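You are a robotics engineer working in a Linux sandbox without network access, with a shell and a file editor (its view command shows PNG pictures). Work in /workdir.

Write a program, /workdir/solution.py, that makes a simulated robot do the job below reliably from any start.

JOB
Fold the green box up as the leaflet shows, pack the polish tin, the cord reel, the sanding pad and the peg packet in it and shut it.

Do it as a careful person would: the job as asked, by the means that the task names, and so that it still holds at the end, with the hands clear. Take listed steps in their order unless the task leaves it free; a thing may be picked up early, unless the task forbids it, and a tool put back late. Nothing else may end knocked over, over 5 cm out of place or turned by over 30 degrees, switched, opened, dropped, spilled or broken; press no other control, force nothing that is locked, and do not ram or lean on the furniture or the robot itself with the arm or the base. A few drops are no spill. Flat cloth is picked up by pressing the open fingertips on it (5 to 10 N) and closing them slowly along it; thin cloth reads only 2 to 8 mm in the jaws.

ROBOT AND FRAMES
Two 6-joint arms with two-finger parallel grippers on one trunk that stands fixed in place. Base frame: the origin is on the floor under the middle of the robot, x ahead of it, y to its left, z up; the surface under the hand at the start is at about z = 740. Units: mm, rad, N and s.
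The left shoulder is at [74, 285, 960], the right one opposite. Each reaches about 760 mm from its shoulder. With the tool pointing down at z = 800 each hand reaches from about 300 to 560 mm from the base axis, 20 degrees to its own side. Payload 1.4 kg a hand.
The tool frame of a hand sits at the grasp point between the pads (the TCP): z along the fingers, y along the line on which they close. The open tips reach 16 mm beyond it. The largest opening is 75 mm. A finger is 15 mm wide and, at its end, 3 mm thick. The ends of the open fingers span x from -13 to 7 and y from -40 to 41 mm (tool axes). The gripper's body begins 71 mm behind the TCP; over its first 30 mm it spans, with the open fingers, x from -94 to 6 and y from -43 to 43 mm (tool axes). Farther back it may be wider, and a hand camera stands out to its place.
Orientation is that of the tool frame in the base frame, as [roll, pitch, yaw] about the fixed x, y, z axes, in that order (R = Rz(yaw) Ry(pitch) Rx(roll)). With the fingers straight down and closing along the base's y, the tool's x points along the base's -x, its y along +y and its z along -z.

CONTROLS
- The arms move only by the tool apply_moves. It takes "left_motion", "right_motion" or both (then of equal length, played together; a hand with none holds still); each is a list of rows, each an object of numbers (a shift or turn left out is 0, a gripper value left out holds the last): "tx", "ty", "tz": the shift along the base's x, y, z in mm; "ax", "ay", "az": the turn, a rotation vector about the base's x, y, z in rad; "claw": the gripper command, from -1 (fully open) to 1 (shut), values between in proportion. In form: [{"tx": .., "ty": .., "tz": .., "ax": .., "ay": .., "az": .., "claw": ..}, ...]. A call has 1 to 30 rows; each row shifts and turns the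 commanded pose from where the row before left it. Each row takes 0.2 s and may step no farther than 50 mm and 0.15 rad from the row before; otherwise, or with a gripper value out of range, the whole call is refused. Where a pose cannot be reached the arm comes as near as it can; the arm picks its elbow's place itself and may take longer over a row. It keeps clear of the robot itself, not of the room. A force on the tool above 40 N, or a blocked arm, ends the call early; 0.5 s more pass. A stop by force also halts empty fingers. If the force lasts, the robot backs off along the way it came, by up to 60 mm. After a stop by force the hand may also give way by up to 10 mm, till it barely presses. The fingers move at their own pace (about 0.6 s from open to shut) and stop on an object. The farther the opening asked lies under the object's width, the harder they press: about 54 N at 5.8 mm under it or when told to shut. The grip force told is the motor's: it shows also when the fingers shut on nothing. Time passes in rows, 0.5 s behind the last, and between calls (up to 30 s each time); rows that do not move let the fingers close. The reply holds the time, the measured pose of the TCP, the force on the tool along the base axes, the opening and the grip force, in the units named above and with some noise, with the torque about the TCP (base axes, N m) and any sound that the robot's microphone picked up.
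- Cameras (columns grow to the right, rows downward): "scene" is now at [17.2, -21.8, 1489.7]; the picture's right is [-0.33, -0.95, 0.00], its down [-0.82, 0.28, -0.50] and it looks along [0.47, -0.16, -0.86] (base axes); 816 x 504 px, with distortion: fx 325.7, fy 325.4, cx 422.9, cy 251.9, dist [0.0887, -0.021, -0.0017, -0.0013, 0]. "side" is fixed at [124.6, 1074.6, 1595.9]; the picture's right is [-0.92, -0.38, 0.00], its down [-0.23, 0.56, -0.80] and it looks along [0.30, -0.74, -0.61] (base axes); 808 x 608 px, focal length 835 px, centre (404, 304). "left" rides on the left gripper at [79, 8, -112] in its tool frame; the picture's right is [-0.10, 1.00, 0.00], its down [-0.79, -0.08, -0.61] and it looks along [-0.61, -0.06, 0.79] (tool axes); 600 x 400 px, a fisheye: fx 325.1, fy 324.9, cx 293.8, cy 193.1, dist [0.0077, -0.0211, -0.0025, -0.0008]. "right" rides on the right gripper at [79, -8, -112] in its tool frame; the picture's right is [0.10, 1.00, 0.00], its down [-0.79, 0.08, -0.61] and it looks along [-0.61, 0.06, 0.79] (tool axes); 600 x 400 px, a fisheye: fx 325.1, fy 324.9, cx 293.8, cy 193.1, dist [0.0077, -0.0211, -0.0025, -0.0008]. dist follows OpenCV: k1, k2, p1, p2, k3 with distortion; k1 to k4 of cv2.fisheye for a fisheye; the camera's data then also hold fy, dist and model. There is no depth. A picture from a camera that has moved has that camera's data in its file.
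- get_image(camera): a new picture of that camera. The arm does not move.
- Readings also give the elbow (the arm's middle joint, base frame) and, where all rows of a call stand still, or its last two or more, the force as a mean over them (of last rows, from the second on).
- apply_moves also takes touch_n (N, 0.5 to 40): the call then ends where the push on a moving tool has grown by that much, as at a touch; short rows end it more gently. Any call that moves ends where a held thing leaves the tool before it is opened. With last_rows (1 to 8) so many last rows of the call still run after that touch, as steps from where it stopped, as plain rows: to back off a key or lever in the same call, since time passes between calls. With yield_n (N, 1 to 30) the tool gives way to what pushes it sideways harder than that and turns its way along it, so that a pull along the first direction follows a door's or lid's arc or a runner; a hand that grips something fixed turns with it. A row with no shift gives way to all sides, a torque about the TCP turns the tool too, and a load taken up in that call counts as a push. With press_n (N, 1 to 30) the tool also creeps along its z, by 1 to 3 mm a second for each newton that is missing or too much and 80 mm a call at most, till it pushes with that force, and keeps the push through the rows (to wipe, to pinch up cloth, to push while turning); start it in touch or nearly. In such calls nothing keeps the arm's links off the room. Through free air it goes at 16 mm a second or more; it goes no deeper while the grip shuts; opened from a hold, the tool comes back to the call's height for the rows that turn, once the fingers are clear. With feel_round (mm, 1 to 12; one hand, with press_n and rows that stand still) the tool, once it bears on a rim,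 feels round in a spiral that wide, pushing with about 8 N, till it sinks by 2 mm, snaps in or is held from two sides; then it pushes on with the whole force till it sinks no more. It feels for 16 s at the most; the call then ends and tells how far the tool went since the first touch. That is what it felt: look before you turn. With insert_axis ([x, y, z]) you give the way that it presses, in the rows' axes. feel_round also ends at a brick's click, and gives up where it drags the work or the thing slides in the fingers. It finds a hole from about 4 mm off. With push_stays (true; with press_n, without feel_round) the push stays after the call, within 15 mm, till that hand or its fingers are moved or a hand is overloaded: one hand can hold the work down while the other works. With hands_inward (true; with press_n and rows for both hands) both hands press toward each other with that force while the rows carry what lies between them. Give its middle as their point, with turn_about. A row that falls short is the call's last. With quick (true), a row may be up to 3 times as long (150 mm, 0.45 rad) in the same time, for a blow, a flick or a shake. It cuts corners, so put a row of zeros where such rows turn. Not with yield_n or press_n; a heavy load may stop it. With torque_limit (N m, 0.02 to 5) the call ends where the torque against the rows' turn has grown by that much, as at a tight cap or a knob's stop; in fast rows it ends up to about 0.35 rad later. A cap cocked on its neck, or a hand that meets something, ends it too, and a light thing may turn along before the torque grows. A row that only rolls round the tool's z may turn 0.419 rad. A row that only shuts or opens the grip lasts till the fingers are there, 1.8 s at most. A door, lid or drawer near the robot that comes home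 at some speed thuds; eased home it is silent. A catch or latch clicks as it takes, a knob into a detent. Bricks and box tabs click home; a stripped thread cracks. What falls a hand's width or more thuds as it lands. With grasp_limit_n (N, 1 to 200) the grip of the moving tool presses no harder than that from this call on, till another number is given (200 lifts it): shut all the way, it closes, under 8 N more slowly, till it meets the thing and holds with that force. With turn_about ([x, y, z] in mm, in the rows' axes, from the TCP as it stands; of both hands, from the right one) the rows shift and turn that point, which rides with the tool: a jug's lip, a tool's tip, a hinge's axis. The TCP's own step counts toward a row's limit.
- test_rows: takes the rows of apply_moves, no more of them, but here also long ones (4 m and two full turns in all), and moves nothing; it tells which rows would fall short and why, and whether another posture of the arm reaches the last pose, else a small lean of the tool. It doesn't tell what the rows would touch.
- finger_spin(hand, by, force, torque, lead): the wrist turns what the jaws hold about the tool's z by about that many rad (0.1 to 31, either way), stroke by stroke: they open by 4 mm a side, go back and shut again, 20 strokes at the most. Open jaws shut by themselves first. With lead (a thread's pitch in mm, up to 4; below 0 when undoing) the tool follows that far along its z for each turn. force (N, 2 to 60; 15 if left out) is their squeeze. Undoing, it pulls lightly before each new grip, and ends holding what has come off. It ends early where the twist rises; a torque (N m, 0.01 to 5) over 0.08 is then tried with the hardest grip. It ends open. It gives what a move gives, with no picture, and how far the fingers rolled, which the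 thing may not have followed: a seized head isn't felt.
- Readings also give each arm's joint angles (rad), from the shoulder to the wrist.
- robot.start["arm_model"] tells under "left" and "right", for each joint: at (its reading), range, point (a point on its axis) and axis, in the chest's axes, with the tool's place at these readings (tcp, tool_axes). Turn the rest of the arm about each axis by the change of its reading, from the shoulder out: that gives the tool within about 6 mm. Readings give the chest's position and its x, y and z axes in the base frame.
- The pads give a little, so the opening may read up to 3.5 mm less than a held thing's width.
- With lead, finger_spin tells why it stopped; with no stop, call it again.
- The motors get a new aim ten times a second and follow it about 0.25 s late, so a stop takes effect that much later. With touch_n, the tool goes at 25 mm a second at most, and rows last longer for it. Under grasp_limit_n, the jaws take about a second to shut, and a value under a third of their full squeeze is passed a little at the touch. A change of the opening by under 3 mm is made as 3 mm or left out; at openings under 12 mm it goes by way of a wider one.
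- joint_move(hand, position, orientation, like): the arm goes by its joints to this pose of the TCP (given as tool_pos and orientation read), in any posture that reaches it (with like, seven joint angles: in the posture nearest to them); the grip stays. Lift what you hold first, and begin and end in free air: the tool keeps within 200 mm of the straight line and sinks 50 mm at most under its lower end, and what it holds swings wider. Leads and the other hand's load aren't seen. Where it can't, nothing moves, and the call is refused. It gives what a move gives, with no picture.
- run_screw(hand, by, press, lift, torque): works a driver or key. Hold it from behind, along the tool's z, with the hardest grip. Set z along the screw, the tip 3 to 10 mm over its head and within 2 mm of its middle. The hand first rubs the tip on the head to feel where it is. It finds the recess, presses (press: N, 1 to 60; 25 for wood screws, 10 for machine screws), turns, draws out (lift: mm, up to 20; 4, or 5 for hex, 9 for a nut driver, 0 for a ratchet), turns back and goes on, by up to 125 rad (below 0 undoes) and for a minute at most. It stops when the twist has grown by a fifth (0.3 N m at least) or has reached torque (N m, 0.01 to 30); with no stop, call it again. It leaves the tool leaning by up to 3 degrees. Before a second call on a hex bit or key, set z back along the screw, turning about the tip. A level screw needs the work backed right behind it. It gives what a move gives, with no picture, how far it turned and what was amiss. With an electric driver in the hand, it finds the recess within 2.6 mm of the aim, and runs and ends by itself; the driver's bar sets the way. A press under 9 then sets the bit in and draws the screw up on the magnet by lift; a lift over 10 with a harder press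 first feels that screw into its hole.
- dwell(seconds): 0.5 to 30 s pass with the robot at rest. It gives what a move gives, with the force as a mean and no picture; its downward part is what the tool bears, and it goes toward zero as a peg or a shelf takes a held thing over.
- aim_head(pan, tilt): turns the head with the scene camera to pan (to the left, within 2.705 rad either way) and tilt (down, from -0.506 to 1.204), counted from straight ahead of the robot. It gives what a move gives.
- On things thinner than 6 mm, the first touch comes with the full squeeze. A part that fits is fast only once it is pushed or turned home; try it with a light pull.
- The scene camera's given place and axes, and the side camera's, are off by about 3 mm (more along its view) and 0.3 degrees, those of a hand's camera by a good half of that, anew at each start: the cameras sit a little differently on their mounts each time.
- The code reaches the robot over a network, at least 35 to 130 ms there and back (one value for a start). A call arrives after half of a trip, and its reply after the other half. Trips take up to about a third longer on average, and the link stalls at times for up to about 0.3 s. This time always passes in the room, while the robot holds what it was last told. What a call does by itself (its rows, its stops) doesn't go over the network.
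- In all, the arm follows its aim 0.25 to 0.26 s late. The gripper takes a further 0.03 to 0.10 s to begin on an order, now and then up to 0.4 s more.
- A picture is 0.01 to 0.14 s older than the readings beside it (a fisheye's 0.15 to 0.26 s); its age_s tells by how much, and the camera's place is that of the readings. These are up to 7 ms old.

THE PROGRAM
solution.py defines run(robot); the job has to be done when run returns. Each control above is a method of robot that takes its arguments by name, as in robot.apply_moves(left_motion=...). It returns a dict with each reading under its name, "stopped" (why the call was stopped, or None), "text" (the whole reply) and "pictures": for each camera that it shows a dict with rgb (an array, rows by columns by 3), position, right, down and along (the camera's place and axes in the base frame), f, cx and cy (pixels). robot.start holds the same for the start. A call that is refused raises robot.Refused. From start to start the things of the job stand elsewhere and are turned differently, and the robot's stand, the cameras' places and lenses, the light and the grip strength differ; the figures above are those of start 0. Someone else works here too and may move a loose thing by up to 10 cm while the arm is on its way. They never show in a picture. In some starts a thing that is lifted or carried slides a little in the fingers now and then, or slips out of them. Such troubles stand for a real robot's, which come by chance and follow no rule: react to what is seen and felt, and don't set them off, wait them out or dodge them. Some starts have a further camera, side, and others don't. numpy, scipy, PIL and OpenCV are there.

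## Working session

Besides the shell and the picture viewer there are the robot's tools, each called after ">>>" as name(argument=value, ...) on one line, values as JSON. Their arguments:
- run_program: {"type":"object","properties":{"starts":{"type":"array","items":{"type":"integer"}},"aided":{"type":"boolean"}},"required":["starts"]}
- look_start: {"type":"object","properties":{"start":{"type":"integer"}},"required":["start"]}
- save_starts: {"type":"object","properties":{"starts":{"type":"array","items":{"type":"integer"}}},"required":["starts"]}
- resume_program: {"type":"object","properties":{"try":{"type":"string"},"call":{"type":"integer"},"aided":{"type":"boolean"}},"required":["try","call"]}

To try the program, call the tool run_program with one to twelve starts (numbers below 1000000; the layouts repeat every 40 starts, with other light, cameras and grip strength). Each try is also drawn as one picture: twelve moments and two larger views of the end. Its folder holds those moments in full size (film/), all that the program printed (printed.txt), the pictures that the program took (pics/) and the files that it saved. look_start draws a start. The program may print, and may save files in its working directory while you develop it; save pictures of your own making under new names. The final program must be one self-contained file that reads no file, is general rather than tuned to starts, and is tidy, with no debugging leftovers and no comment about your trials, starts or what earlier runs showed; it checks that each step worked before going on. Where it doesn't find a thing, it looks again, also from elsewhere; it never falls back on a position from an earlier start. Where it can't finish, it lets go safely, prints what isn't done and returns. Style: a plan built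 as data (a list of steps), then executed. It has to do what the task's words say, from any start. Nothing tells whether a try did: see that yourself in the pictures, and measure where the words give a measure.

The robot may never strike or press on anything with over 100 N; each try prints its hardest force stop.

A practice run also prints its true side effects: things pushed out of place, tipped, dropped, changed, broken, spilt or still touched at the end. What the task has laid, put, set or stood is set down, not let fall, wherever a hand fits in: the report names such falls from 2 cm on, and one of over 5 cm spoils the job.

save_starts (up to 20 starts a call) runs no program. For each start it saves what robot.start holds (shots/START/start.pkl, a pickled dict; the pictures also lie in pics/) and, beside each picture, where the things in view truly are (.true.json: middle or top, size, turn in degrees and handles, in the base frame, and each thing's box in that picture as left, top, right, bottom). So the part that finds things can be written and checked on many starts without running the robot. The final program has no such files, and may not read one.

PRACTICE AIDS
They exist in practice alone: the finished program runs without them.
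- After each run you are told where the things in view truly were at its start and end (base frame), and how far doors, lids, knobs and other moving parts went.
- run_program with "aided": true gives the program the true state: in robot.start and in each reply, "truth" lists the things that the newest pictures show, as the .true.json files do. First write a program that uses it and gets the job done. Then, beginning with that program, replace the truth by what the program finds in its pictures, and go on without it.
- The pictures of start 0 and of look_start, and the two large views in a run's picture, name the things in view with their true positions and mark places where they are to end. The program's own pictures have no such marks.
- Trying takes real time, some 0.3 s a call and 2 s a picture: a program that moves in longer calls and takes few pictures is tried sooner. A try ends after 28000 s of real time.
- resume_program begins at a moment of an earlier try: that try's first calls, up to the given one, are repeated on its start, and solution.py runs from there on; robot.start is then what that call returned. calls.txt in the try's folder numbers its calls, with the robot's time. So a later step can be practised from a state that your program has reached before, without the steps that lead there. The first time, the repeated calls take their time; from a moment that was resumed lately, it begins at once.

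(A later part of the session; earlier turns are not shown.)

```bash
cd /workdir; cat src/p4.py; cat src/p1.py; cat dev/x2.py; cat sm.sh mv.sh
```

```text
# ---------------------------------------------------------------- getting ready

def survey(rig):
    """Find the blank, the bench's edge and what else stands there."""
    rig.park(*HANDS)
    for pan, tilt in ((0, 1.0), (0.4, 0.9), (-0.4, 0.9)):
        rig.call('aim_head', pan=pan, tilt=tilt)
        view = rig.look('scene')
        fits = [rig.follow([view], search_box(view, rig.box, np.arange(start, start + 180, 6))[1]) for start in (-90, 90)]
        box, share = max(fits, key=lambda fit: fit[1])
        if share > 0.6:
            rig.box, rig.colours['scene'] = box.but({'yaw': wrap(box['yaw'])}), list(bench_colours(view, box))
            rig.go(RIGHT, Key(BENCH, (310, -130, 190), lean(0, 10), 75), step=45)
            rig.bench = Bench([view, rig.look('scene')], rig.colour('scene'), box)
            return
    raise Trouble('the blank is not found')


def viewpoints(rig, hand, count):
    """Postures, as unlike each other as can be, in which a hand's camera has a good view of the blank."""
    arm, chance, found = rig.arms[hand], np.random.default_rng(len(rig.sightings)), []
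    for u, v, far, toward, tilt, spin in chance.uniform((-60, -120, 170, -180, 0, -110), (60, 260, 340, 180, 40, 110), (2500, 6)):
        R = lean(toward, tilt, spin)
        along = R @ arm.mount[:3, 2]
        key = Key(np.eye(4), at(rig.box.frame, (u, v, 0)) - far * along + R @ (TIP - arm.mount[:3, 3]), R, 75)
        wrist = at(key.pose, (-44, 0, -166))
        if along[2] < -0.6 and 70 < key.p[2] - TABLE < 150 and min(key.p[0], wrist[0]) > 250 and \
                wrist[1] * np.sign(SHOULDER[hand][1]) > -130 and rig.fits(hand, key, 12):
            found.append((arm.joints(key.pose), key))
    chosen = found[:1]
    while len(chosen) < min(count, len(found)):
        chosen.append(max(found, key=lambda view: min(norm(view[0] - q) for q, _ in chosen)))
    return [key for _, key in sorted(chosen, key=lambda view: view[0][5])]


def calibrate(rig, count):
    """Learn the errors of the arms and the head by looking at the flat blank, whose shape is known."""
    rig.park(*HANDS)
    rig.track()
    known, views = len(rig.sightings), [('scene', rig.look('scene'))]
    rig.placements.append(rig.box)
    rig.sight(*views[0])
    for hand in HANDS:
        for key in viewpoints(rig, hand, count):
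            if rig.allowed(hand, key):
                rig.go(hand, key, key.but(rows=2), step=40)
                views.append((hand, rig.look(hand)))
                rough = sum(sighting[0] == hand for sighting in rig.sightings) < 4
                if rig.sight(*views[-1], rough) and rough:
                    rig.adjust()
        rig.park(hand)
    for _ in range(2):
        rig.box = rig.placements[-1] = rig.adjust()
        del rig.sightings[known:]
        for view in views:
            rig.sight(*view)
    box = rig.adjust()
    rig.track()
    if norm(apart(rig.box.frame, box.frame)) > 6:
        del rig.sightings[known:]
        raise Trouble('the blank has moved')
    if min(sum(sighting[0] == hand for sighting in rig.sightings) for hand in HANDS) < count * 0.6:
        raise Trouble('too few views of the blank')


# ---------------------------------------------------------------- moving the box

WORK_Y = 10
INWARD = {LEFT: -90, RIGHT: 90}
HEEL = (5, 0, 16)


def work_x(rig, overhang=0):
    """Where the box is best worked on; further in if the fingers need the bench so far before its middle."""
    edge = rig.bench.edge(WORK_Y)
    return max(np.clip(edge + 155, 368, 385), edge + 95, edge + overhang)


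def route(rig, x, y=WORK_Y):
    """Places by which the box can be slid to its work place, clear of what stands there and safely on the bench."""
    box, middle = rig.box, vec(0, 60, 0)
    X, Y = np.meshgrid(np.arange(200, 661, 15.), np.arange(-100, 501, 15.), indexing='ij')
    grid = np.stack([X, Y, 0 * X], -1)
    rim = box.but({'x': 0, 'y': 0, 'yaw': 0}).place(RIM_PANEL, RIM_POINT)[::8] - middle
    ends = at(box.frame, middle), at(flat(x, y), middle)
    options = []
    for turn in (-wrap(box['yaw']), -wrap(box['yaw']) + 360 * np.sign(wrap(box['yaw']))):
        count = int(max(abs(turn) / 10, norm((ends[1] - ends[0])[:2]) / 25)) + 1
        cost, totals = norm((grid - ends[0])[..., :2], axis=-1) ** 2, []
        for t in np.linspace(0, 1, count + 1)[1:]:
            points = grid[:, :, None] + rim @ rz(box['yaw'] + t * turn).T
            faults = (25 - rig.bench.clearance(points).min(-1), rig.bench.edge(Y) + 85 - X, 130 - points[..., 0].min(-1))
            totals.append(cost)
            cost = minimum_filter(cost, 5) + sum(np.maximum(fault, 0) ** 2 for fault in faults) + 30 + \
                norm((grid - ends[0] - t * (ends[1] - ends[0]))[..., :2], axis=-1) ** 2 / 100
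        spots = [ends[1]]
        for total in totals[:0:-1]:
            near = np.abs(grid - spots[-1])[..., :2].max(-1) < 38
            spots.append(grid[near][total[near].argmin()])
        yaws = box['yaw'] + turn * np.linspace(0, 1, count + 1)[1:]
        frames = [BENCH @ flat(*spot[:2], yaw) @ flat(*-middle[:2]) for spot, yaw in zip(spots[::-1], yaws)]
        options.append((cost[norm((grid - ends[1])[..., :2], axis=-1) < 12].min(), [box.frame] + frames))
    return min(options, key=lambda option: option[0])[1]


def facing(hand, tilt):
    """The turn of a hand that reaches in from its own side."""
    return lean(INWARD[hand], tilt, INWARD[hand])


class Grip:
    """A way for a hand to stand astride a standing side, near its crease."""

    def __init__(self, hand, su, v, spin=None, tilt=30):
        spin = INWARD[hand] if spin is None else spin
        self.hand, self.su, self.v, self.R = hand, su, v, lean(spin, tilt, spin)

    def key(self, frame, opening=3, angle=90, push=0, **more):
        point = (self.su * (86.5 + 8 * cos(angle)), self.v, HALF + 8 * sin(angle))
        return Key(frame, point, ry(self.su * (90 - angle)) @ self.R, opening, (0, 0, -push), HEEL, grip=opening <= 3, **more)

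    def take(self, rig):
        frame = rig.box.frame
        rig.hover(self.hand, self.key(frame, 58), 100)
        rig.go(self.hand, self.key(frame, 58), self.key(frame, 16, rows=4), self.key(frame, rows=5), grasp_limit_n=200)
        if not 1 < rig.opening(self.hand) < 5:
            raise Trouble('the side is not in the fingers')


def standing(rig):
    return [su for su in SIDE if rig.box[SIDE[su]] > 35]


def choose_grip(rig, frames):
    """The grip that can follow the route farthest, and the part of the route that it can follow."""
    def ease(grip, frame):
        key = grip.key(frame)
        if key.p[0] < 255 or not rig.fits(grip.hand, key) or not rig.fits(grip.hand, key.over(100)):
            return 0
        return min(room(rig.arms[grip.hand].joints(key.pose)), 30)

    choices = []
    for way in product(HANDS, standing(rig), (-35, 35), (-90, 90), (30, 8)):
        grip = Grip(*way)
        eases = list(takewhile(bool, (ease(grip, frame) for frame in frames)))
        if len(eases) > 1:
            choices.append((len(eases) + min(eases) / 40 + 0.1 * (grip.hand == LEFT), grip, frames[:len(eases)]))
    for _, grip, part in sorted(choices, key=lambda choice: -choice[0]):
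        rig.park(*[hand for hand in HANDS if hand != grip.hand])
        if rig.allowed(grip.hand, grip.key(part[0]).over(100), *map(grip.key, part[::3] + part[-1:]), grip.key(part[-1]).over(100)):
            return grip, part
    raise Trouble('the box is out of reach')


def tow(rig, frames):
    """Take the box by a standing side and bring it along its route, as far as one hand can follow."""
    grip, frames = choose_grip(rig, frames)
    grip.take(rig)
    bias = rig.servo(grip.hand, [grip.key(frame, rows=2) for frame in frames], mask=LEVEL, step=14)
    end, opened = frames[-1], grip.key(frames[-1], 50, rows=5)
    rig.go(grip.hand, opened.but(bias), opened.over(100))
    rig.expect({'x': end[0, 3], 'y': end[1, 3], 'yaw': np.degrees(np.arctan2(end[1, 0], end[0, 0]))})


def place_box(rig, overhang=0, y=WORK_Y):
    """Bring the box to where both hands can work on it."""
    x = work_x(rig, overhang)
    for _ in range(6):
        if -5 < rig.box['x'] - x < 14 and abs(rig.box['y'] - y) < 20 and abs(wrap(rig.box['yaw'])) < 7:
            return
        tow(rig, route(rig, x + 2, y))
        rig.park(*HANDS)
        rig.track()
    raise Trouble('the box will not go to its place')


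def slide(rig, hand, start, shift, force):
    """Press the fingertips on something and draw it along."""
    down = vec(0, 0, -force)
    push = down + 0.45 * force * shift / norm(shift)
    rig.hover(hand, start, 95)
    rig.go(hand, start.but(vec(0, 0, 12)), start.but(push=down, rows=4), start.but(push=push, rows=2),
           start.but(shift, push=push), start.but(shift, push=down, rows=3), step=12)
    rig.lift(hand)


def nudge_blank(rig):
    """Slide the flat blank toward where the left hand can raise a side."""
    shift = vec(work_x(rig, 175) - rig.box['x'], 0.3 * (170 - rig.box['y']), 0) * 1.3
    for tilt, (u, v) in product((10, 30), ((0, 60), (-60, 60), (60, 60))):
        start = Key(rig.box.frame, (u, v, 3), rz(-rig.box['yaw']) @ lean(0, tilt), 0)
        if rig.fits(LEFT, start) and rig.fits(LEFT, start.but(shift)):
            slide(rig, LEFT, start, shift, 8)
            rig.expect({'x': rig.box['x'] + 0.7 * shift[0], 'y': rig.box['y'] + 0.7 * shift[1]})
            rig.park(LEFT)
            return rig.track()
    raise Trouble('the blank is out of reach')


# ---------------------------------------------------------------- moving the things

GRASP = (0, 0, 13)


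def in_box(rig, place):
    return np.abs(at(inv(rig.box.frame), (*place[:2], TABLE))[:2]).max() < 72 and rig.box['front wall'] > 80


def find_things(rig):
    """Bring the places of the things up to date; missing ones are looked for by the hand's camera too."""
    rig.park(*HANDS)
    view = rig.look('scene')
    places = {name: rig.spot(name, 'scene', view, (140, 840), (-600, 500)) for name in THINGS}
    for x, y in [(rig.box['x'] - 30, rig.box['y'] - 30), *product((300, 480), (-420, -220))]:
        missing = [name for name, place in places.items() if place is None]
        key = Key(BENCH, (x, y, 140), lean(0, 10 if x < 400 else 25), 75)
        if missing and rig.fits(RIGHT, key):
            rig.go(RIGHT, key, key.but(rows=2), step=40)
            view = rig.look(RIGHT)
            places.update({name: rig.spot(name, RIGHT, view, (x - 120, x + 360), (y - 220, y + 220)) for name in missing})
    rig.things = {name: place for name, place in places.items() if place is not None}


def outline_gap(points, name, place):
    """How near some points come to a thing."""
    hull = footprint(name, *place)[:, :2].astype(np.float32)
    return -max(cv2.pointPolygonTest(hull, (float(x), float(y)), True) for x, y, *_ in points)


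def fingers_free(rig, name, key):
    """Whether the open fingers come down clear of the other things and of the box's standing parts."""
    points = at(key.pose, [(x, side * (key.opening / 2 + y), 8) for x in (-22, -5, 10) for side in (-1, 1) for y in (0, 8)])
    rim = rig.box.place(RIM_PANEL, RIM_POINT)
    return (norm(points[:, None, :2] - rim[rim[:, 2] > TABLE + 10, :2], axis=-1) > 6).all() and \
        all(outline_gap(points, other, place) > 5 for other, place in rig.things.items() if other != name)


def find_grasp(rig, name, goals, tilts):
    """Keys to take a thing where it stands and to set it down at the first goal (a frame) that can be served.

    An oblong thing may be taken somewhat askew: it turns straight as the fingers shut.
    """
    x, y, yaw = rig.things[name]
    for askew, tilt, opening in product((0, 15, -15, 30, -30), tilts, (75, THINGS[name][1] + 16)):
        if opening < 75 and askew or is_round(name) and askew not in (0, 15):
            continue
        for spin in sorted(askew + (np.arange(-120, 121, 30) if is_round(name) else wrap(yaw, 180) + vec(-180, 0, 180)), key=abs):
            take = Key(BENCH, (x, y, 7 + 2 * HALF * in_box(rig, (x, y))), lean(spin, tilt, spin), opening, tip=GRASP)
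            if rig.fits(RIGHT, take) and rig.fits(RIGHT, take.over(75)) and fingers_free(rig, name, take):
                leaves = (Key(goal, (0, 0, 7), lean(0, tilt), tip=GRASP) for goal in goals)
                leave = next((key for key in leaves if rig.fits(RIGHT, key) and rig.fits(RIGHT, key.over(85))), None)
                if leave and rig.allowed(RIGHT, take.over(75), take.but(vec(-8, 0, 0)), take.over(75), leave.over(85), leave):
                    return take, leave
    return None


def close_in(rig, name, goals, tilts):
    """Bring the open hand over a thing and check its place with the hand's camera; gives the grasp, if there is one."""
    for _ in range(5):
        grasp = find_grasp(rig, name, goals, tilts)
        if not grasp:
            return None
        (take, leave), (x, y, yaw) = grasp, rig.things[name]
        rig.hover(RIGHT, take, 75)
        rig.wait(0.5)
        place = rig.spot(name, RIGHT, rig.look(RIGHT), (x - 130, x + 130), (y - 130, y + 130))
        if place is None:
            break
        shift, turn = vec(*place[:2] - (x, y), 0), 0 if is_round(name) else wrap(place[2] - yaw, 180)
        rig.things[name] = vec(*place[:2], yaw + turn)
        if norm(shift) < 15 and abs(turn) < 18:
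            return take.but(shift, R=rz(turn) @ take.R), leave
    raise Trouble(f'the {name} is not where it was')


def carry(rig, name, grasp, height):
    """Take the thing that lies under the hand and set it down."""
    (take, leave), width = grasp, THINGS[name][1]
    rig.servo(RIGHT, [take.over(35), take.but(rows=3)], mask=LEVEL, limit=6)
    rig.go(RIGHT, rig.last[RIGHT].but(grip=True, rows=6), grasp_limit_n=20)
    if not width - 8 < rig.opening(RIGHT) < width + 4:
        raise Trouble(f'the {name} is not in the fingers')
    leave = leave.but(grip=True)
    rig.go(RIGHT, take.over(height, grip=True), leave.over(height), retries=0)
    rig.sync(RIGHT)
    rig.go(RIGHT, leave.but(vec(0, 0, 10)), leave.but(push=vec(0, 0, -1.5), rows=3), retries=0)
    rig.go(RIGHT, leave.but(grip=False, opening=rig.opening(RIGHT) + 11, rows=4), leave.over(110, grip=False))


def draw_nearer(rig, name):
    """Slide a thing that cannot be grasped where it stands, with the fingertips hooked over its far edge."""
    x, y, yaw = rig.things[name]
    away = vec(x, y) - SHOULDER[RIGHT][:2]
    toward, length = np.degrees(np.arctan2(away[1], away[0])), np.clip(norm(away) - 510, 60, 150)
    for turn, tilt, share in product((0, 25, -25, 50, -50, 90, -90), (40, 50, 60, 66), (1, 0.6)):
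        way = vec(cos(toward + turn), sin(toward + turn), 0)
        rim = max(d for d in range(45) if outline_gap([vec(x, y, 0) + d * way], name, (x, y, yaw)) < 0)
        start = Key(BENCH, vec(x, y, 12) + (rim + 16) * way, lean(toward, tilt, toward - 90), 0)
        shift = -share * (length + 16) * way
        track = vec(x, y, 0) + np.linspace(0, 1, 6)[1:, None] * shift
        free = all(outline_gap(track, other, place) > 40 for other, place in rig.things.items() if other != name)
< truncated lines 304-328 >
...lace) > 58 for other, place in rig.things.items() if other != name)
             and not in_the_way(rig, footprint(name, sx, sy, 0), frames)]
    spots.sort(key=lambda spot: np.hypot(spot[0] - x, 0.5 * (spot[1] - y)) + abs(spot[0] - 440))
    grasp = close_in(rig, name, [BENCH @ flat(*spot) for spot in spots], (10, 22, 0, -15, 33, 42))
    if grasp:
        carry(rig, name, grasp, 45)
    else:
        draw_nearer(rig, name)


def clear_way(rig):
    """Set the things aside that lie where the box is to be worked on."""
    frames = route(rig, work_x(rig) + 2)
    for _ in range(10):
        find_things(rig)
        names = [name for name, place in rig.things.items() if in_the_way(rig, footprint(name, *place), frames)]
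        if not names:
            return
        set_aside(rig, min(names, key=lambda name: norm(rig.things[name][:2] - SHOULDER[RIGHT][:2])), frames)
    raise Trouble('the things are still in the way')
"""Fold the green box up from its flat blank, pack four things into it and shut it.

Lengths are in mm and angles in degrees, save for joint angles (rad).  The box frame has its
origin under the middle of the box's floor, with u toward the far side and v toward the lid.
"""
import copy
import re
from contextlib import suppress
from itertools import product, takewhile

import cv2
import numpy as np
from scipy.ndimage import map_coordinates, minimum_filter
from scipy.spatial.transform import Rotation

inv = np.linalg.inv
norm = np.linalg.norm
LEFT, RIGHT = HANDS = ('left', 'right')
TABLE = 740.0


class Trouble(Exception):
    """A step did not go as it should."""


# ---------------------------------------------------------------- geometry

def vec(*values):
    return np.array(values, float)


def cos(deg):
    return np.cos(np.radians(deg))


def sin(deg):
    return np.sin(np.radians(deg))


def wrap(deg, period=360):
    return (deg + period / 2) % period - period / 2


def rot(vector):
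    return cv2.Rodrigues(np.asarray(vector, float))[0]


def unrot(R):
    return Rotation.from_matrix(R).as_rotvec()


def rx(deg):
    return rot((np.radians(deg), 0, 0))


def ry(deg):
    return rot((0, np.radians(deg), 0))


def rz(deg):
    return rot((0, 0, np.radians(deg)))


def pose(R, p):
    T = np.eye(4)
    T[:3, :3], T[:3, 3] = R, p
    return T


def flat(x, y, yaw=0):
    return pose(rz(yaw), (x, y, 0))


def at(T, points):
    return np.asarray(points, float) @ T[:3, :3].T + T[:3, 3]


def nudged(T, d):
    """T shifted by d[:3] and turned on the spot by d[3:], in units of 1/200 rad."""
    return pose(rot(d[3:] / 200) @ T[:3, :3], T[:3, 3] + d[:3])


def apart(T, T0):
    return np.r_[T[:3, 3] - T0[:3, 3], 200 * unrot(T[:3, :3] @ T0[:3, :3].T)]


def ramp(x, zero, one):
    return np.clip((x - zero) / (one - zero), 0, 1)


def lean(toward=0, tilt=0, spin=0):
    """Fingers down, spun about the vertical, then tilted to point toward a compass direction."""
    return rot(np.radians(tilt) * vec(sin(toward), -cos(toward), 0)) @ rz(spin) @ np.diag([-1., 1, -1])


BENCH = pose(np.eye(3), (0, 0, TABLE))
LEVEL = np.diag([1, 1, 0])

# ---------------------------------------------------------------- the arms

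SHOULDER = {LEFT: vec(60, 300, 960), RIGHT: vec(60, -300, 960)}
LINKS = ((vec(0, 0, 0), 2), (vec(20, 0, 0), 1), (vec(0, 0, 264), 1),
         (vec(245, 0, 60), 1), (vec(74, 0, 0), 2), (vec(0, 0, 0), 0))
FLANGE = pose([[0, 0, 1], [0, 1, 0], [-1, 0, 0]], (166.3, 0, -44))
LOW = vec(-2.5, -1.536, -1.25, -1.536, -1.536, -2.059)
HIGH = vec(2.5, 2.059, 1.484, 1.536, 1.536, 2.059)
STIFFNESS = vec(72, 72, 72, 16, 16, 8)
TIP = (-3, 0, 16)


def forward(hand, q):
    """The tool's pose, and a point on each joint's axis with that axis."""
    p, R, points, axes = SHOULDER[hand], np.eye(3), [], []
    for (offset, axis), angle in zip(LINKS, q):
        p = p + R @ offset
        points.append(p)
        axes.append(R[:, axis])
        R = R @ rot(np.eye(3)[axis] * angle)
    return pose(R, p) @ FLANGE, np.array(points), np.array(axes)


def backward(hand, T):
    """Joint angles for a tool pose; beyond the arm's reach the elbow lies outside its range."""
    F = T @ inv(FLANGE)
    w = F[:3, 3] - SHOULDER[hand]
    swing = np.arctan2(w[1], w[0])
    M = rot((0, 0, -swing)) @ F[:3, :3]
    pitch = np.arctan2(-M[2, 0], M[0, 0])
    pitch += 2 * np.pi * (pitch < -np.pi / 2)
    r, z = np.hypot(w[0], w[1]) - 20 - 74 * np.cos(pitch), w[2] + 74 * np.sin(pitch)
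    upper, fore = 264., np.hypot(245, 60)
    bend = np.arccos(np.clip((r * r + z * z - upper ** 2 - fore ** 2) / (2 * upper * fore), -1, 1))
    lift = np.arctan2(r, z) - np.arctan2(fore * np.sin(bend), upper + fore * np.cos(bend))
    elbow = bend - np.pi / 2 + np.arctan2(60, 245)
    return vec(swing, lift, elbow, pitch - lift - elbow,
               np.arcsin(np.clip(M[1, 0], -1, 1)), np.arctan2(-M[1, 2], M[1, 1]))


def room(q):
    """Degrees left to the nearest joint limit."""
    return np.degrees(np.minimum(q - LOW, HIGH - q)).min()


class Arm:
    """An arm with its errors: joint offsets, the pose of its foot and the seat of its camera."""
    SPREAD = np.repeat([4., 12, 7, 3, 2], 3)

    def __init__(self, hand, mount):
        self.hand, self.mount, self.error = hand, mount, np.zeros(15)

    @property
    def offsets(self):
        return self.error[:6] / 200

    @property
    def foot(self):
        R, middle = rot(self.error[9:12] / 200), vec(400, 0, 800)
        return pose(R, middle - R @ middle + self.error[6:9])

    def tool(self, q):
        return self.foot @ forward(self.hand, q + self.offsets)[0] @ pose(np.eye(3), self.error[12:])

    def joints(self, T):
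        return backward(self.hand, inv(self.foot) @ T @ pose(np.eye(3), -self.error[12:])) - self.offsets

    def camera(self, q):
        return self.tool(q) @ self.mount

    def balls(self, q, opening):
        """Rows of x, y, z, radius that cover the arm; the last three are its camera."""
        T, p = self.tool(q), at(self.foot, forward(self.hand, q + self.offsets)[1])
        links = [(*(a + t * (b - a)), 58) for a, b in ((p[1], p[2]), (p[2], p[3])) for t in np.linspace(0, 1, 7)]
        hand = [(-3 - reach * t, side * (opening / 2 + 2 + 13 * t), 12 - 77 * t, 10 + 14 * t)
                for side in (-1, 1) for reach in (8, 40, 72) for t in np.linspace(0, 1, 7)]
        hand += [(x, y, -90, 30) for x in (-15, -45, -75) for y in (-38, 0, 38)]
        hand += [(-44, 0, -130, 42), (-44, 0, -166, 48), (20, 0, -112, 18), (48, 0, -112, 18), (79, 0, -115, 28)]
        hand = np.array(hand)
        return np.r_[links, np.c_[at(T, hand[:, :3]), hand[:, 3]]]


# ---------------------------------------------------------------- the box

HALF = 1.4
NEAR, FAR = -1, 1
SIDE = {NEAR: 'near side', FAR: 'far side'}
WING = {NEAR: 'near wing', FAR: 'far wing'}
FRONT_EAR = {NEAR: 'near front ear', FAR: 'far front ear'}
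BACK_EAR = {NEAR: 'near back ear', FAR: 'far back ear'}


class Panel:
    """A convex panel of the flat blank; its outline begins with the two ends of its hinge."""

    def __init__(self, parent, outline):
        self.parent, self.corners = parent, np.c_[outline, np.full(len(outline), HALF)]
        edges = np.roll(self.corners, -1, 0) - self.corners
        normals = np.cross(edges, (0, 0, 1)) / norm(edges, axis=1)[:, None]
        self.normals = normals * np.sign(np.sum(normals * (self.corners - self.corners.mean(0)), 1))[:, None]
        self.bounds = np.sum(self.normals * self.corners, 1)
        self.axis = np.cross((0, 0, 1), self.normals[0])
        self.length = (self.bounds[0] - self.corners @ self.normals[0]).max()
        self.rim = [(a + e * s / norm(e), n, i > 0)
                    for i, (a, e, n) in enumerate(zip(self.corners, edges, self.normals)) if norm(e) > 10
                    for s in np.linspace(3, norm(e) - 3, int(norm(e) / 5))]


def strip(parent, v0, v1, w0, w1):
    return Panel(parent, [(-w0, v0), (w0, v0), (w1, v1), (-w1, v1)])


PANELS = {
    'floor': strip(None, -86.5, 86.5, 86.5, 86.5),
    'front wall': strip('floor', -86.5, -134.6, 86.5, 86.5),
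    'wall top': strip('front wall', -134.6, -141.4, 83.5, 83.5),
    'inner wall': strip('wall top', -141.4, -188.3, 83.5, 80.5),
    'back wall': strip('floor', 86.5, 134.5, 86.5, 86.5),
    'lid': strip('back wall', 134.5, 297.5, 82, 82),
    'tuck': strip('lid', 297.5, 336.5, 77, 65),
}
for su in (NEAR, FAR):
    for name, parent, outline in (
            (SIDE[su], 'floor', [(86.5, -83.3), (86.5, 83.3), (134.5, 83.3), (134.5, -83.3)]),
            (FRONT_EAR[su], SIDE[su], [(133, -83.3), (89.5, -83.3), (89.5, -143.3), (123, -143.3), (133, -124)]),
            (BACK_EAR[su], SIDE[su], [(133, 83.3), (89.5, 83.3), (89.5, 138.3), (122.5, 138.3), (133, 119)]),
            (WING[su], 'lid', [(82, 289.5), (82, 140), (96, 145), (107, 156.5), (115, 168), (122, 183), (122, 276)])):
        PANELS[name] = Panel(parent, np.multiply(outline, (su, 1)))
NAMES = list(PANELS)
RIM = [(i, *sample) for i, (name, panel) in enumerate(PANELS.items()) for sample in panel.rim
       if not (name == 'inner wall' and sample[0][1] < -188 and 27 < abs(sample[0][0]) < 67)]
RIM_PANEL, RIM_POINT, RIM_NORMAL, RIM_CUT = map(np.array, zip(*RIM))


class Box(dict):
    """Where the box stands (x, y, yaw) and how far each panel is folded."""

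    def __missing__(self, name):
        return 0.0

    def but(self, changes):
        return Box({**self, **changes})

    @property
    def frame(self):
        return BENCH @ flat(self['x'], self['y'], self['yaw'])

    def panels(self):
        """Each panel's pose: from the flat blank to the base frame."""
        poses = {'floor': self.frame}
        for name, panel in list(PANELS.items())[1:]:
            R, pivot = rot(np.radians(self[name]) * panel.axis), panel.corners[0]
            poses[name] = poses[panel.parent] @ pose(R, pivot - R @ pivot)
        return poses

    def outlines(self):
        return [at(T, PANELS[name].corners) for name, T in self.panels().items()]

    def place(self, index, points):
        T = np.array(list(self.panels().values()))[index]
        return np.einsum('nij,nj->ni', T[:, :3, :3], points) + T[:, :3, 3]

    def hit(self, eye, points):
        """For the rays from the eye through the points: how far behind the point each meets card."""
        rays = points - eye
        nearest = np.full(len(points), np.inf)
        for name, T in self.panels().items():
            panel, start, way = PANELS[name], at(inv(T), eye), rays @ T[:3, :3]
            t = (HALF + HALF * np.sign(start[2] - HALF) - start[2]) / (way[:, 2] + 1e-9)
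            inside = ((start + t[:, None] * way) @ panel.normals.T <= panel.bounds + 0.3).all(1)
            nearest = np.where(inside & (t > 0), np.minimum(nearest, t), nearest)
        return (nearest - 1) * norm(rays, axis=1)


# Length, width and height; the tin and the reel are round.
THINGS = {'peg packet': (70, 36, 21), 'sanding pad': (66, 42, 20), 'polish tin': (51, 51, 20), 'cord reel': (48, 48, 22)}


def is_round(name):
    return THINGS[name][0] == THINGS[name][1]


def footprint(name, x, y, yaw, grow=0):
    length, width = np.add(THINGS[name][:2], 2 * grow) / 2
    angles = np.arange(0, 360, 15)
    shape = (np.c_[cos(angles), sin(angles)] if is_round(name) else vec((1, 1), (-1, 1), (-1, -1), (1, -1)))
    return at(flat(x, y, yaw), np.c_[shape * (length, width), np.zeros(len(shape))])


FL = [('inner wall', [(0, -141.4, 90)], 47, 21), ('far side', [side_crease(FAR, v, 0)[:3] for v in (0, 40, -40)], 48, 20), ('near side', [side_crease(NEAR, v, 0)[:3] for v in (0, 40, -40)], 48, 20),
      ('far wing', [wing_crease(FAR, 230)[:3]], 40, 24), ('near wing', [wing_crease(NEAR, 230)[:3]], 40, 24), ('tuck', [(0, 297.5, -90)], 40, 24)]
_go = Rig.go
def go(self, hand, *keys, **o):
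    try: _go(self, hand, *keys, **o)
    finally:
        if D.get('flap') and (keys[-1].grip or abs(keys[0].push[2] + 8) < 0.01):
            self.call('get_image', camera=hand); t = true_box(); n = D['flap']
            a = f"{t[n]:.0f}" if n != 'inner wall' else f"{t['wall top']:.0f}+{t[n]:.0f}"
            tag = 's' if o.get('grasp_limit_n') == 16 else 'F' if o.get('grasp_limit_n') == 22 else 'k' if len(keys) == 1 else 'r' if keys[-1].grip else 'rest'
            m = self.miss(hand, keys[-1].but(tip=vec(-3, np.sign(keys[-1].tip[1]) * self.opening(hand) / 2, 16))) @ D['cr'].frame[:3, 0]
            D['line'].append(f"({a})|" if tag == 'rest' else f"{tag}{self.opening(hand):.0f}" + (f"m{m:.0f}" if tag == 's' else f"/{a}"))
            if len(D['line']) == 1: D['line'].insert(0, f"dip{np.degrees(np.arcsin(keys[-1].R[2, 1] * -np.sign(keys[-1].tip[1]))):.1f}")
Rig.go = go
def flaps(rig):
    find_things(rig)
    for name, places, length, inset in FL:
        ch = []
        for hand, place, spin in product(HANDS, places, (-90, 90, 0)):
            if (spin == 0) != (abs(place[2]) == 90): continue
            c = Crease(rig.box, *place, spin); keys = c.suit(rig, hand, inset); x, y, _ = at(c.frame, (-length - 14, 0, 0))
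            ease = min(room(rig.aim(hand, k)) for k in keys)
            if ease > 8 and x > rig.bench.edge(y) and x > 270 and all(rig.fits(hand, k, 0) for k in keys) and all(outline_gap([(x, y)], n, p) > 25 for n, p in rig.things.items()):
                ch.append((min(ease, 16) - 0.3 * c.pitch, hand, place, spin, keys))
        for _, hand, place, spin, keys in sorted(ch, key=lambda c: -c[0])[:2]:
            rig.park(*HANDS)
            if not rig.allowed(hand, *keys): continue
            rig.go(hand, keys[0].but(rows=3), step=40); rig.track(hand)
            c = D['cr'] = Crease(rig.box, *place, spin); D['flap'], D['line'] = name, []; t0 = rig.reading['time']
            try: pinch_up(rig, hand, c, length, inset, *[(29, 29)] * (name == 'inner wall')); ok = 'OK'
            except Trouble as e: ok = 'BAD ' + str(e)[:20]
            D['flap'] = None
            P('FLAP', name, hand[0], c.pitch, ok, f"{rig.reading['time'] - t0:.0f}s", *D['line'])
            rig.go(hand, c.key((0, 3), 0, 40, push=(0, -3), rows=4), c.key((0, 75), 0, 40), grasp_limit_n=200)
            rig.park(hand); rig.call('get_image', camera='scene'); t = true_box(); rig.box = t.but({n: 0 for n in NAMES[1:] if abs(t[n]) < 3})
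            break
PLAN[2:] = [('flaps', flaps)]
#!/bin/bash
# sm.sh run : one summary per start
for d in runs/$1_*; do echo "--- ${d#*_}"; grep -E "===|TROUBLE|FAILED|CRASH|TEXT|LOST|Error|END|CHEAT" $d/out.txt | grep -v "sound" | sed 's/ real=.*//; s/  */ /g' | cut -c1-130 | awk '/===/{sub("t=","",$NF); if ($3%5==0) printf "%s@%s ", $3, $NF; s=$3; next} {printf "\n  s%s %s ", s, $0}'; echo; done
#!/bin/bash
# mv.sh run from to : moves, compact
d=$(ls -d runs/$1* | tail -1)
awk -F'[][]' -v a=${2:-0} -v b=${3:-99999} '$2>=a && $2<=b' $d/moves.txt | sed 's/ push \[0 0 0\]//; s/ at / /; s/  |/|/; s/-0\.0/0/g; s/\.0\b//g; s/ ang \[[^]]*\]//'
```

```bash
cd /workdir; sed -n 300,332p src/p4.py; grep -n "class Bench" -A48 src/p2.py; cat tmp/ed.py; cat dev/x4.py
```

```text
        start = Key(BENCH, vec(x, y, 12) + (rim + 16) * way, lean(toward, tilt, toward - 90), 0)
        shift = -share * (length + 16) * way
        track = vec(x, y, 0) + np.linspace(0, 1, 6)[1:, None] * shift
        free = all(outline_gap(track, other, place) > 40 for other, place in rig.things.items() if other != name)
        keys = [start.over(95), start, start.but(shift), start.but(shift).over(110)]
        if free and box_gap(track, [rig.box.frame]) > 35 and all(rig.fits(RIGHT, key, 4) for key in keys) and rig.allowed(RIGHT, *keys):
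            return slide(rig, RIGHT, start, shift, 3)
    raise Trouble(f'the {name} is out of reach')


def box_gap(points, frames):
    """How near some points come to the flat blank at any of these places."""
    rim = np.concatenate([at(frame, RIM_POINT[::4]) for frame in frames])
    return norm(np.asarray(points)[:, None, :2] - rim[:, :2], axis=-1).min()


def in_the_way(rig, points, frames):
    """Whether some points lie where the box is to pass, or where the hands work round it."""
    x, y = np.asarray(points).T[:2]
    return box_gap(points, frames) < 30 or \
        ((x > work_x(rig) - 175) & (x < work_x(rig, 157) + 175) & (y > WORK_Y - 255)).any()


def set_aside(rig, name, frames):
    """Move a thing to a free spot out of the way, where it can be taken well."""
    x, y, _ = rig.things[name]
    spots = [(sx, sy) for sx in range(340, 620, 15) for sy in range(-470, -100, 15)
             if sx > rig.bench.edge(sy) + 55 and rig.bench.clearance((sx, sy)) > 75
             and all(outline_gap([(sx, sy)], other, place) > 58 for other, place in rig.things.items() if other != name)
             and not in_the_way(rig, footprint(name, sx, sy, 0), frames)]
    spots.sort(key=lambda spot: np.hypot(spot[0] - x, 0.5 * (spot[1] - y)) + abs(spot[0] - 440))
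    grasp = close_in(rig, name, [BENCH @ flat(*spot) for spot in spots], (10, 22, 0, -15, 33, 42))
    if grasp:
295:class Bench:
296-    """The bench's near edge, and how far each spot on it is from the big things that stand there."""
297-
298-    def __init__(self, views, bench, box):
299-        top, other = (Map(view, (60, 900), (-700, 800), 0, 4) for view in views)
300-        self.origin, self.cell = top.origin, top.cell
301-        light, red, yellow = np.where(top.shown, tints(top, bench), tints(other, bench))
302-        bare = ramp(np.hypot(red, yellow), 0.075, 0.035) * ramp(light, -0.6, -0.35)
303-        seen = (top.shown | other.shown) & (cv2.dilate(top.paint(map(top.cast, box.outlines())), disc(3)) == 0)
304-        x, y = top.points[..., 0], top.points[..., 1]
305-
306-        def band(line, low, high):
307-            beyond = x - line[0] - line[1] * y
308-            return seen & (np.abs(y) < 420) & (beyond > low) & (beyond <= high)
309-
310-        line = max(product(np.arange(100, box['x'] - 40, 4), np.arange(-.06, .07, .02)),
311-                   key=lambda line: bare[band(line, 0, 40)].sum() - 2 * bare[band(line, -24, 0)].sum())
312-        # The bench's front face shows as a darker strip before the edge itself.
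313-        levels = vec(*[np.median(light[band(line, d - 2, d + 2)]) for d in range(0, 40, 4)])
314-        self.line = line[0] + 4 * np.argmax(levels > levels[-1] - 0.06), line[1]
315-        taken = (seen & (x > self.edge(y) + 12) & (bare < 0.4)).astype(np.uint8)
316-        taken = cv2.morphologyEx(cv2.morphologyEx(taken, cv2.MORPH_CLOSE, disc(1)), cv2.MORPH_OPEN, disc(2))
317-        fixed = cv2.morphologyEx(taken, cv2.MORPH_OPEN, disc(11))
318-        for _ in range(14):
319-            fixed = cv2.dilate(fixed, disc(1)) & taken
320-        outside, inside = (np.minimum(cv2.distanceTransform(mask, cv2.DIST_L2, 3), 200) for mask in (1 - fixed, fixed))
321-        self.free = (outside - inside) * top.cell
322-
323-    def edge(self, y):
324-        return self.line[0] + self.line[1] * y
325-
326-    def clearance(self, points):
327-        cells = (np.asarray(points)[..., :2] - self.origin) / self.cell
328-        values = map_coordinates(self.free, np.moveaxis(cells, -1, 0).reshape(2, -1), order=1, mode='nearest')
329-        return values.reshape(cells.shape[:-1])
def sub(f, a, b, n=1):
    p=f'/workdir/src/{f}.py'; s=open(p).read()
    assert s.count(a)>=1, ('missing', f, a[:60])
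    assert n==0 or s.count(a)==n, ('count', s.count(a), a[:60])
    open(p,'w').write(s.replace(a,b))
def between(f, a, b, new):
    p=f'/workdir/src/{f}.py'; s=open(p).read()
    i=s.index(a); j=s.index(b,i+1) if b else len(s)
    open(p,'w').write(s[:i]+new+s[j:])

def trial(rig):
    def st(tag):
        rig.call('get_image', camera='scene'); t = true_box()
        P(tag, f"o{rig.opening(RIGHT):.1f} g{rig.reading['right_gripper_force']:.0f}", 'F', np.array(rig.reading['right_wrist_force']), 'tip', at(inv(t.frame) @ rig.tool(RIGHT), TIP), *[f"{short(n)}={t[n]:.0f}" for n in ('x', 'y', 'yaw', 'front wall', 'wall top', 'inner wall')])
    front = roll_front(rig); st('rolled')
    front.centre_on(rig, RIGHT)
    k = lambda z, push=0, pitch=28, **m: front.key((0, z), 0, 10, pitch=pitch, tip=TIP, push=(0, push), grip=True, **m)
    rig.go(RIGHT, k(20, 0, rows=4)); st('nopush')
    rig.go(RIGHT, k(20, 0, rows=5), grasp_limit_n=200); st('full')
    for p in (18, 28, 18, 28):
        rig.go(RIGHT, k(20, 0, p, rows=4)); st(f'pitch{p}')
    rig.go(RIGHT, k(20, -10, rows=4)); st('down')
    rig.go(RIGHT, k(20, 0, rows=4), k(20, 0, rows=4).but(grip=False, opening=28), k(80).but(grip=False, opening=28)); st('free')
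PLAN[14:] = [('trial', trial)]
```

```bash
cd /workdir; cat runs/08[0-9]_*/out.txt | grep -h "TEXT" | grep -v sound | sed 's/^\[[0-9]*\] *//; s/[0-9.]\+/N/g' | sort | uniq -c | sort -rn | head -20; grep -h "out of reach" runs/082_*/out.txt | grep TEXT | head -12; ./sm.sh 082 | cut -c1-150 | grep -v "^  s.*TEXT" | head -90
```

```text
     22 TEXT stopped in row N (left hand): the force on the tool passed its limit at N N (the readings are from after the stop)
     16 TEXT stopped in row N (right hand): the held thing left the tool
     13 TEXT left hand out of reach: row N (row N: the arm would meet the robot's body; short by N mm and N rad)
      8 TEXT stopped in row N (left hand): the arm was blocked (hand on something outside)
      8 TEXT heard: click, click
      3 TEXT stopped in row N (left hand): the held thing left the tool
      2 TEXT stopped in row N (right hand): the arm was blocked
      2 TEXT right hand out of reach: row N (row N: the arm would meet the other arm; short by N mm and N rad)
      2 TEXT left hand out of reach: row N (row N: the arm would meet the other arm; short by N mm and N rad)
      1 TEXT stopped in row N (left hand): the arm was blocked
      1 TEXT left hand out of reach: row N (row N: the arm can't take that pose from this posture; short by N mm and N rad)
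[94]   TEXT left hand out of reach: row 8 (row 8: the arm would meet the robot's body; short by 9.0 mm and 0.035 rad)
[96]   TEXT left hand out of reach: row 1 (row 1: the arm would meet the robot's body; short by 11.0 mm and 0.052 rad)
[98]   TEXT left hand out of reach: row 1 (row 1: the arm would meet the robot's body; short by 11.0 mm and 0.07 rad)
[102]   TEXT left hand out of reach: row 7 (row 7: the arm would meet the robot's body; short by 11.0 mm and 0.105 rad)
[535]   TEXT left hand out of reach: row 6 (row 6: the arm would meet the other arm; short by 4.0 mm and 0.0 rad)
[537]   TEXT left hand out of reach: row 1 (row 1: the arm would meet the other arm; short by 18.0 mm and 0.035 rad)
[539]   TEXT right hand out of reach: row 1 (row 1: the arm would meet the other arm; short by 9.0 mm and 0.017 rad)
[541]   TEXT right hand out of reach: row 1 (row 1: the arm would meet the other arm; short by 19.0 mm and 0.0 rad)
[558]   TEXT left hand out of reach: row 5 (row 5: the arm would meet the robot's body; short by 13.0 mm and 0.0 rad)
[573]   TEXT left hand out of reach: row 5 (row 5: the arm would meet the robot's body; short by 18.0 mm and 0.0 rad)
[574]   TEXT left hand out of reach: row 9 (row 9: the arm would meet the robot's body; short by 7.0 mm and 0.017 rad)
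[575]   TEXT left hand out of reach: row 1 (row 1: the arm would meet the robot's body; short by 12.0 mm and 0.035 rad)
--- start42
0@0 5@187 10@434 
  s25 [745] END t=1175 
--- start43
0@0 5@206 10@494 
  s13 [429] TROUBLE the flap has not come up 
  s13 [532] TROUBLE the flap has not come up 
  s13 [577] TROUBLE the flap has not come up 
  s13 [577] FAILED raise the front wall the flap has not come up 
--- start47
0@0 5@209 
  s6 [243] TROUBLE the flap has not come up 
  s6 [297] TROUBLE the flap has not come up 10@663 
  s25 [913] END t=1454 
--- start5
0@0 
  s3 [148] TROUBLE the flap has not come up 
  s3 [218] TROUBLE the flap has not come up 
  s3 [284] TROUBLE the flap has not come up 
  s3 [284] FAILED raise one side the flap has not come up 
--- start50
0@0 5@217 10@508 
  s13 [442] TROUBLE the flap has not come up 
  s13 [537] TROUBLE the flap has not come up 
  s13 [592] TROUBLE the flap has not come up 
  s13 [592] FAILED raise the front wall the flap has not come up 
--- start56
0@0 
  s3 [103] TROUBLE a place is out of reach 
  s3 [209] TROUBLE the flap has not come up 
  s24 [940] TROUBLE the tuck will not go in 
  s24 [962] LOST at 381,38,4 err -8.1,227.3,-3.4 WT=92(+14) IW=88(-7) BW=0(+91) lid=7(+88) tuc=63(+15) ns=90(-5) nfe=90(-7) nbe=79(+5) f 
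  s24 [962] TROUBLE the box is not seen 
  s24 [975] TROUBLE stopped in row 5 (left hand): the force on the tool passed its limit a 
  s24 [975] FAILED shut the lid stopped in row 5 (left hand): the force on the tool passed its limit at 49 N (the readings are from afte 
--- start59
0@0 5@234 10@504 
  s12 [436] TROUBLE the near front ear does not stay in 
  s14 [644] TROUBLE the tabs have not clicked 
  s14 [742] TROUBLE the tabs have not clicked 
  s14 [838] TROUBLE the tabs have not clicked 
  s14 [838] FAILED roll the inner wall over and lock it the tabs have not clicked 
--- start65
0@0 5@238 
  s14 [542] TROUBLE a place is out of reach 
  s14 [559] TROUBLE a place is out of reach 
  s14 [574] TROUBLE a place is out of reach 
  s14 [574] FAILED roll the inner wall over and lock it a place is out of reach 
--- start66
0@0 5@243 10@486 
  s14 [607] TROUBLE the tabs have not clicked 
  s25 [929] END t=1395 
--- start67
0@0 
  s3 [112] TROUBLE the flap has not come up 5@269 
  s6 [312] TROUBLE the flap has not come up 
  s6 [362] TROUBLE the flap has not come up 10@631 
  s14 [679] TROUBLE the tabs have not clicked 
  s22 [944] TROUBLE the peg packet is not where it was 
  s25 [1019] END t=1478 
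--- start68
0@0 
  s2 [77] TROUBLE the sanding pad is not where it was 
  s2 [88] TROUBLE the sanding pad is not where it was 
  s3 [169] TROUBLE a side is out of reach 
  s3 [223] TROUBLE a side is out of reach 
  s3 [277] TROUBLE a side is out of reach 
  s3 [277] FAILED raise one side a side is out of reach 
--- start75
0@0 5@219 10@458 
  s15 [563] TROUBLE the flap has not come up 
  s15 [576] TROUBLE a place is out of reach 
  s15 [586] TROUBLE a place is out of reach 
  s15 [586] FAILED raise the near wing a place is out of reach 
```

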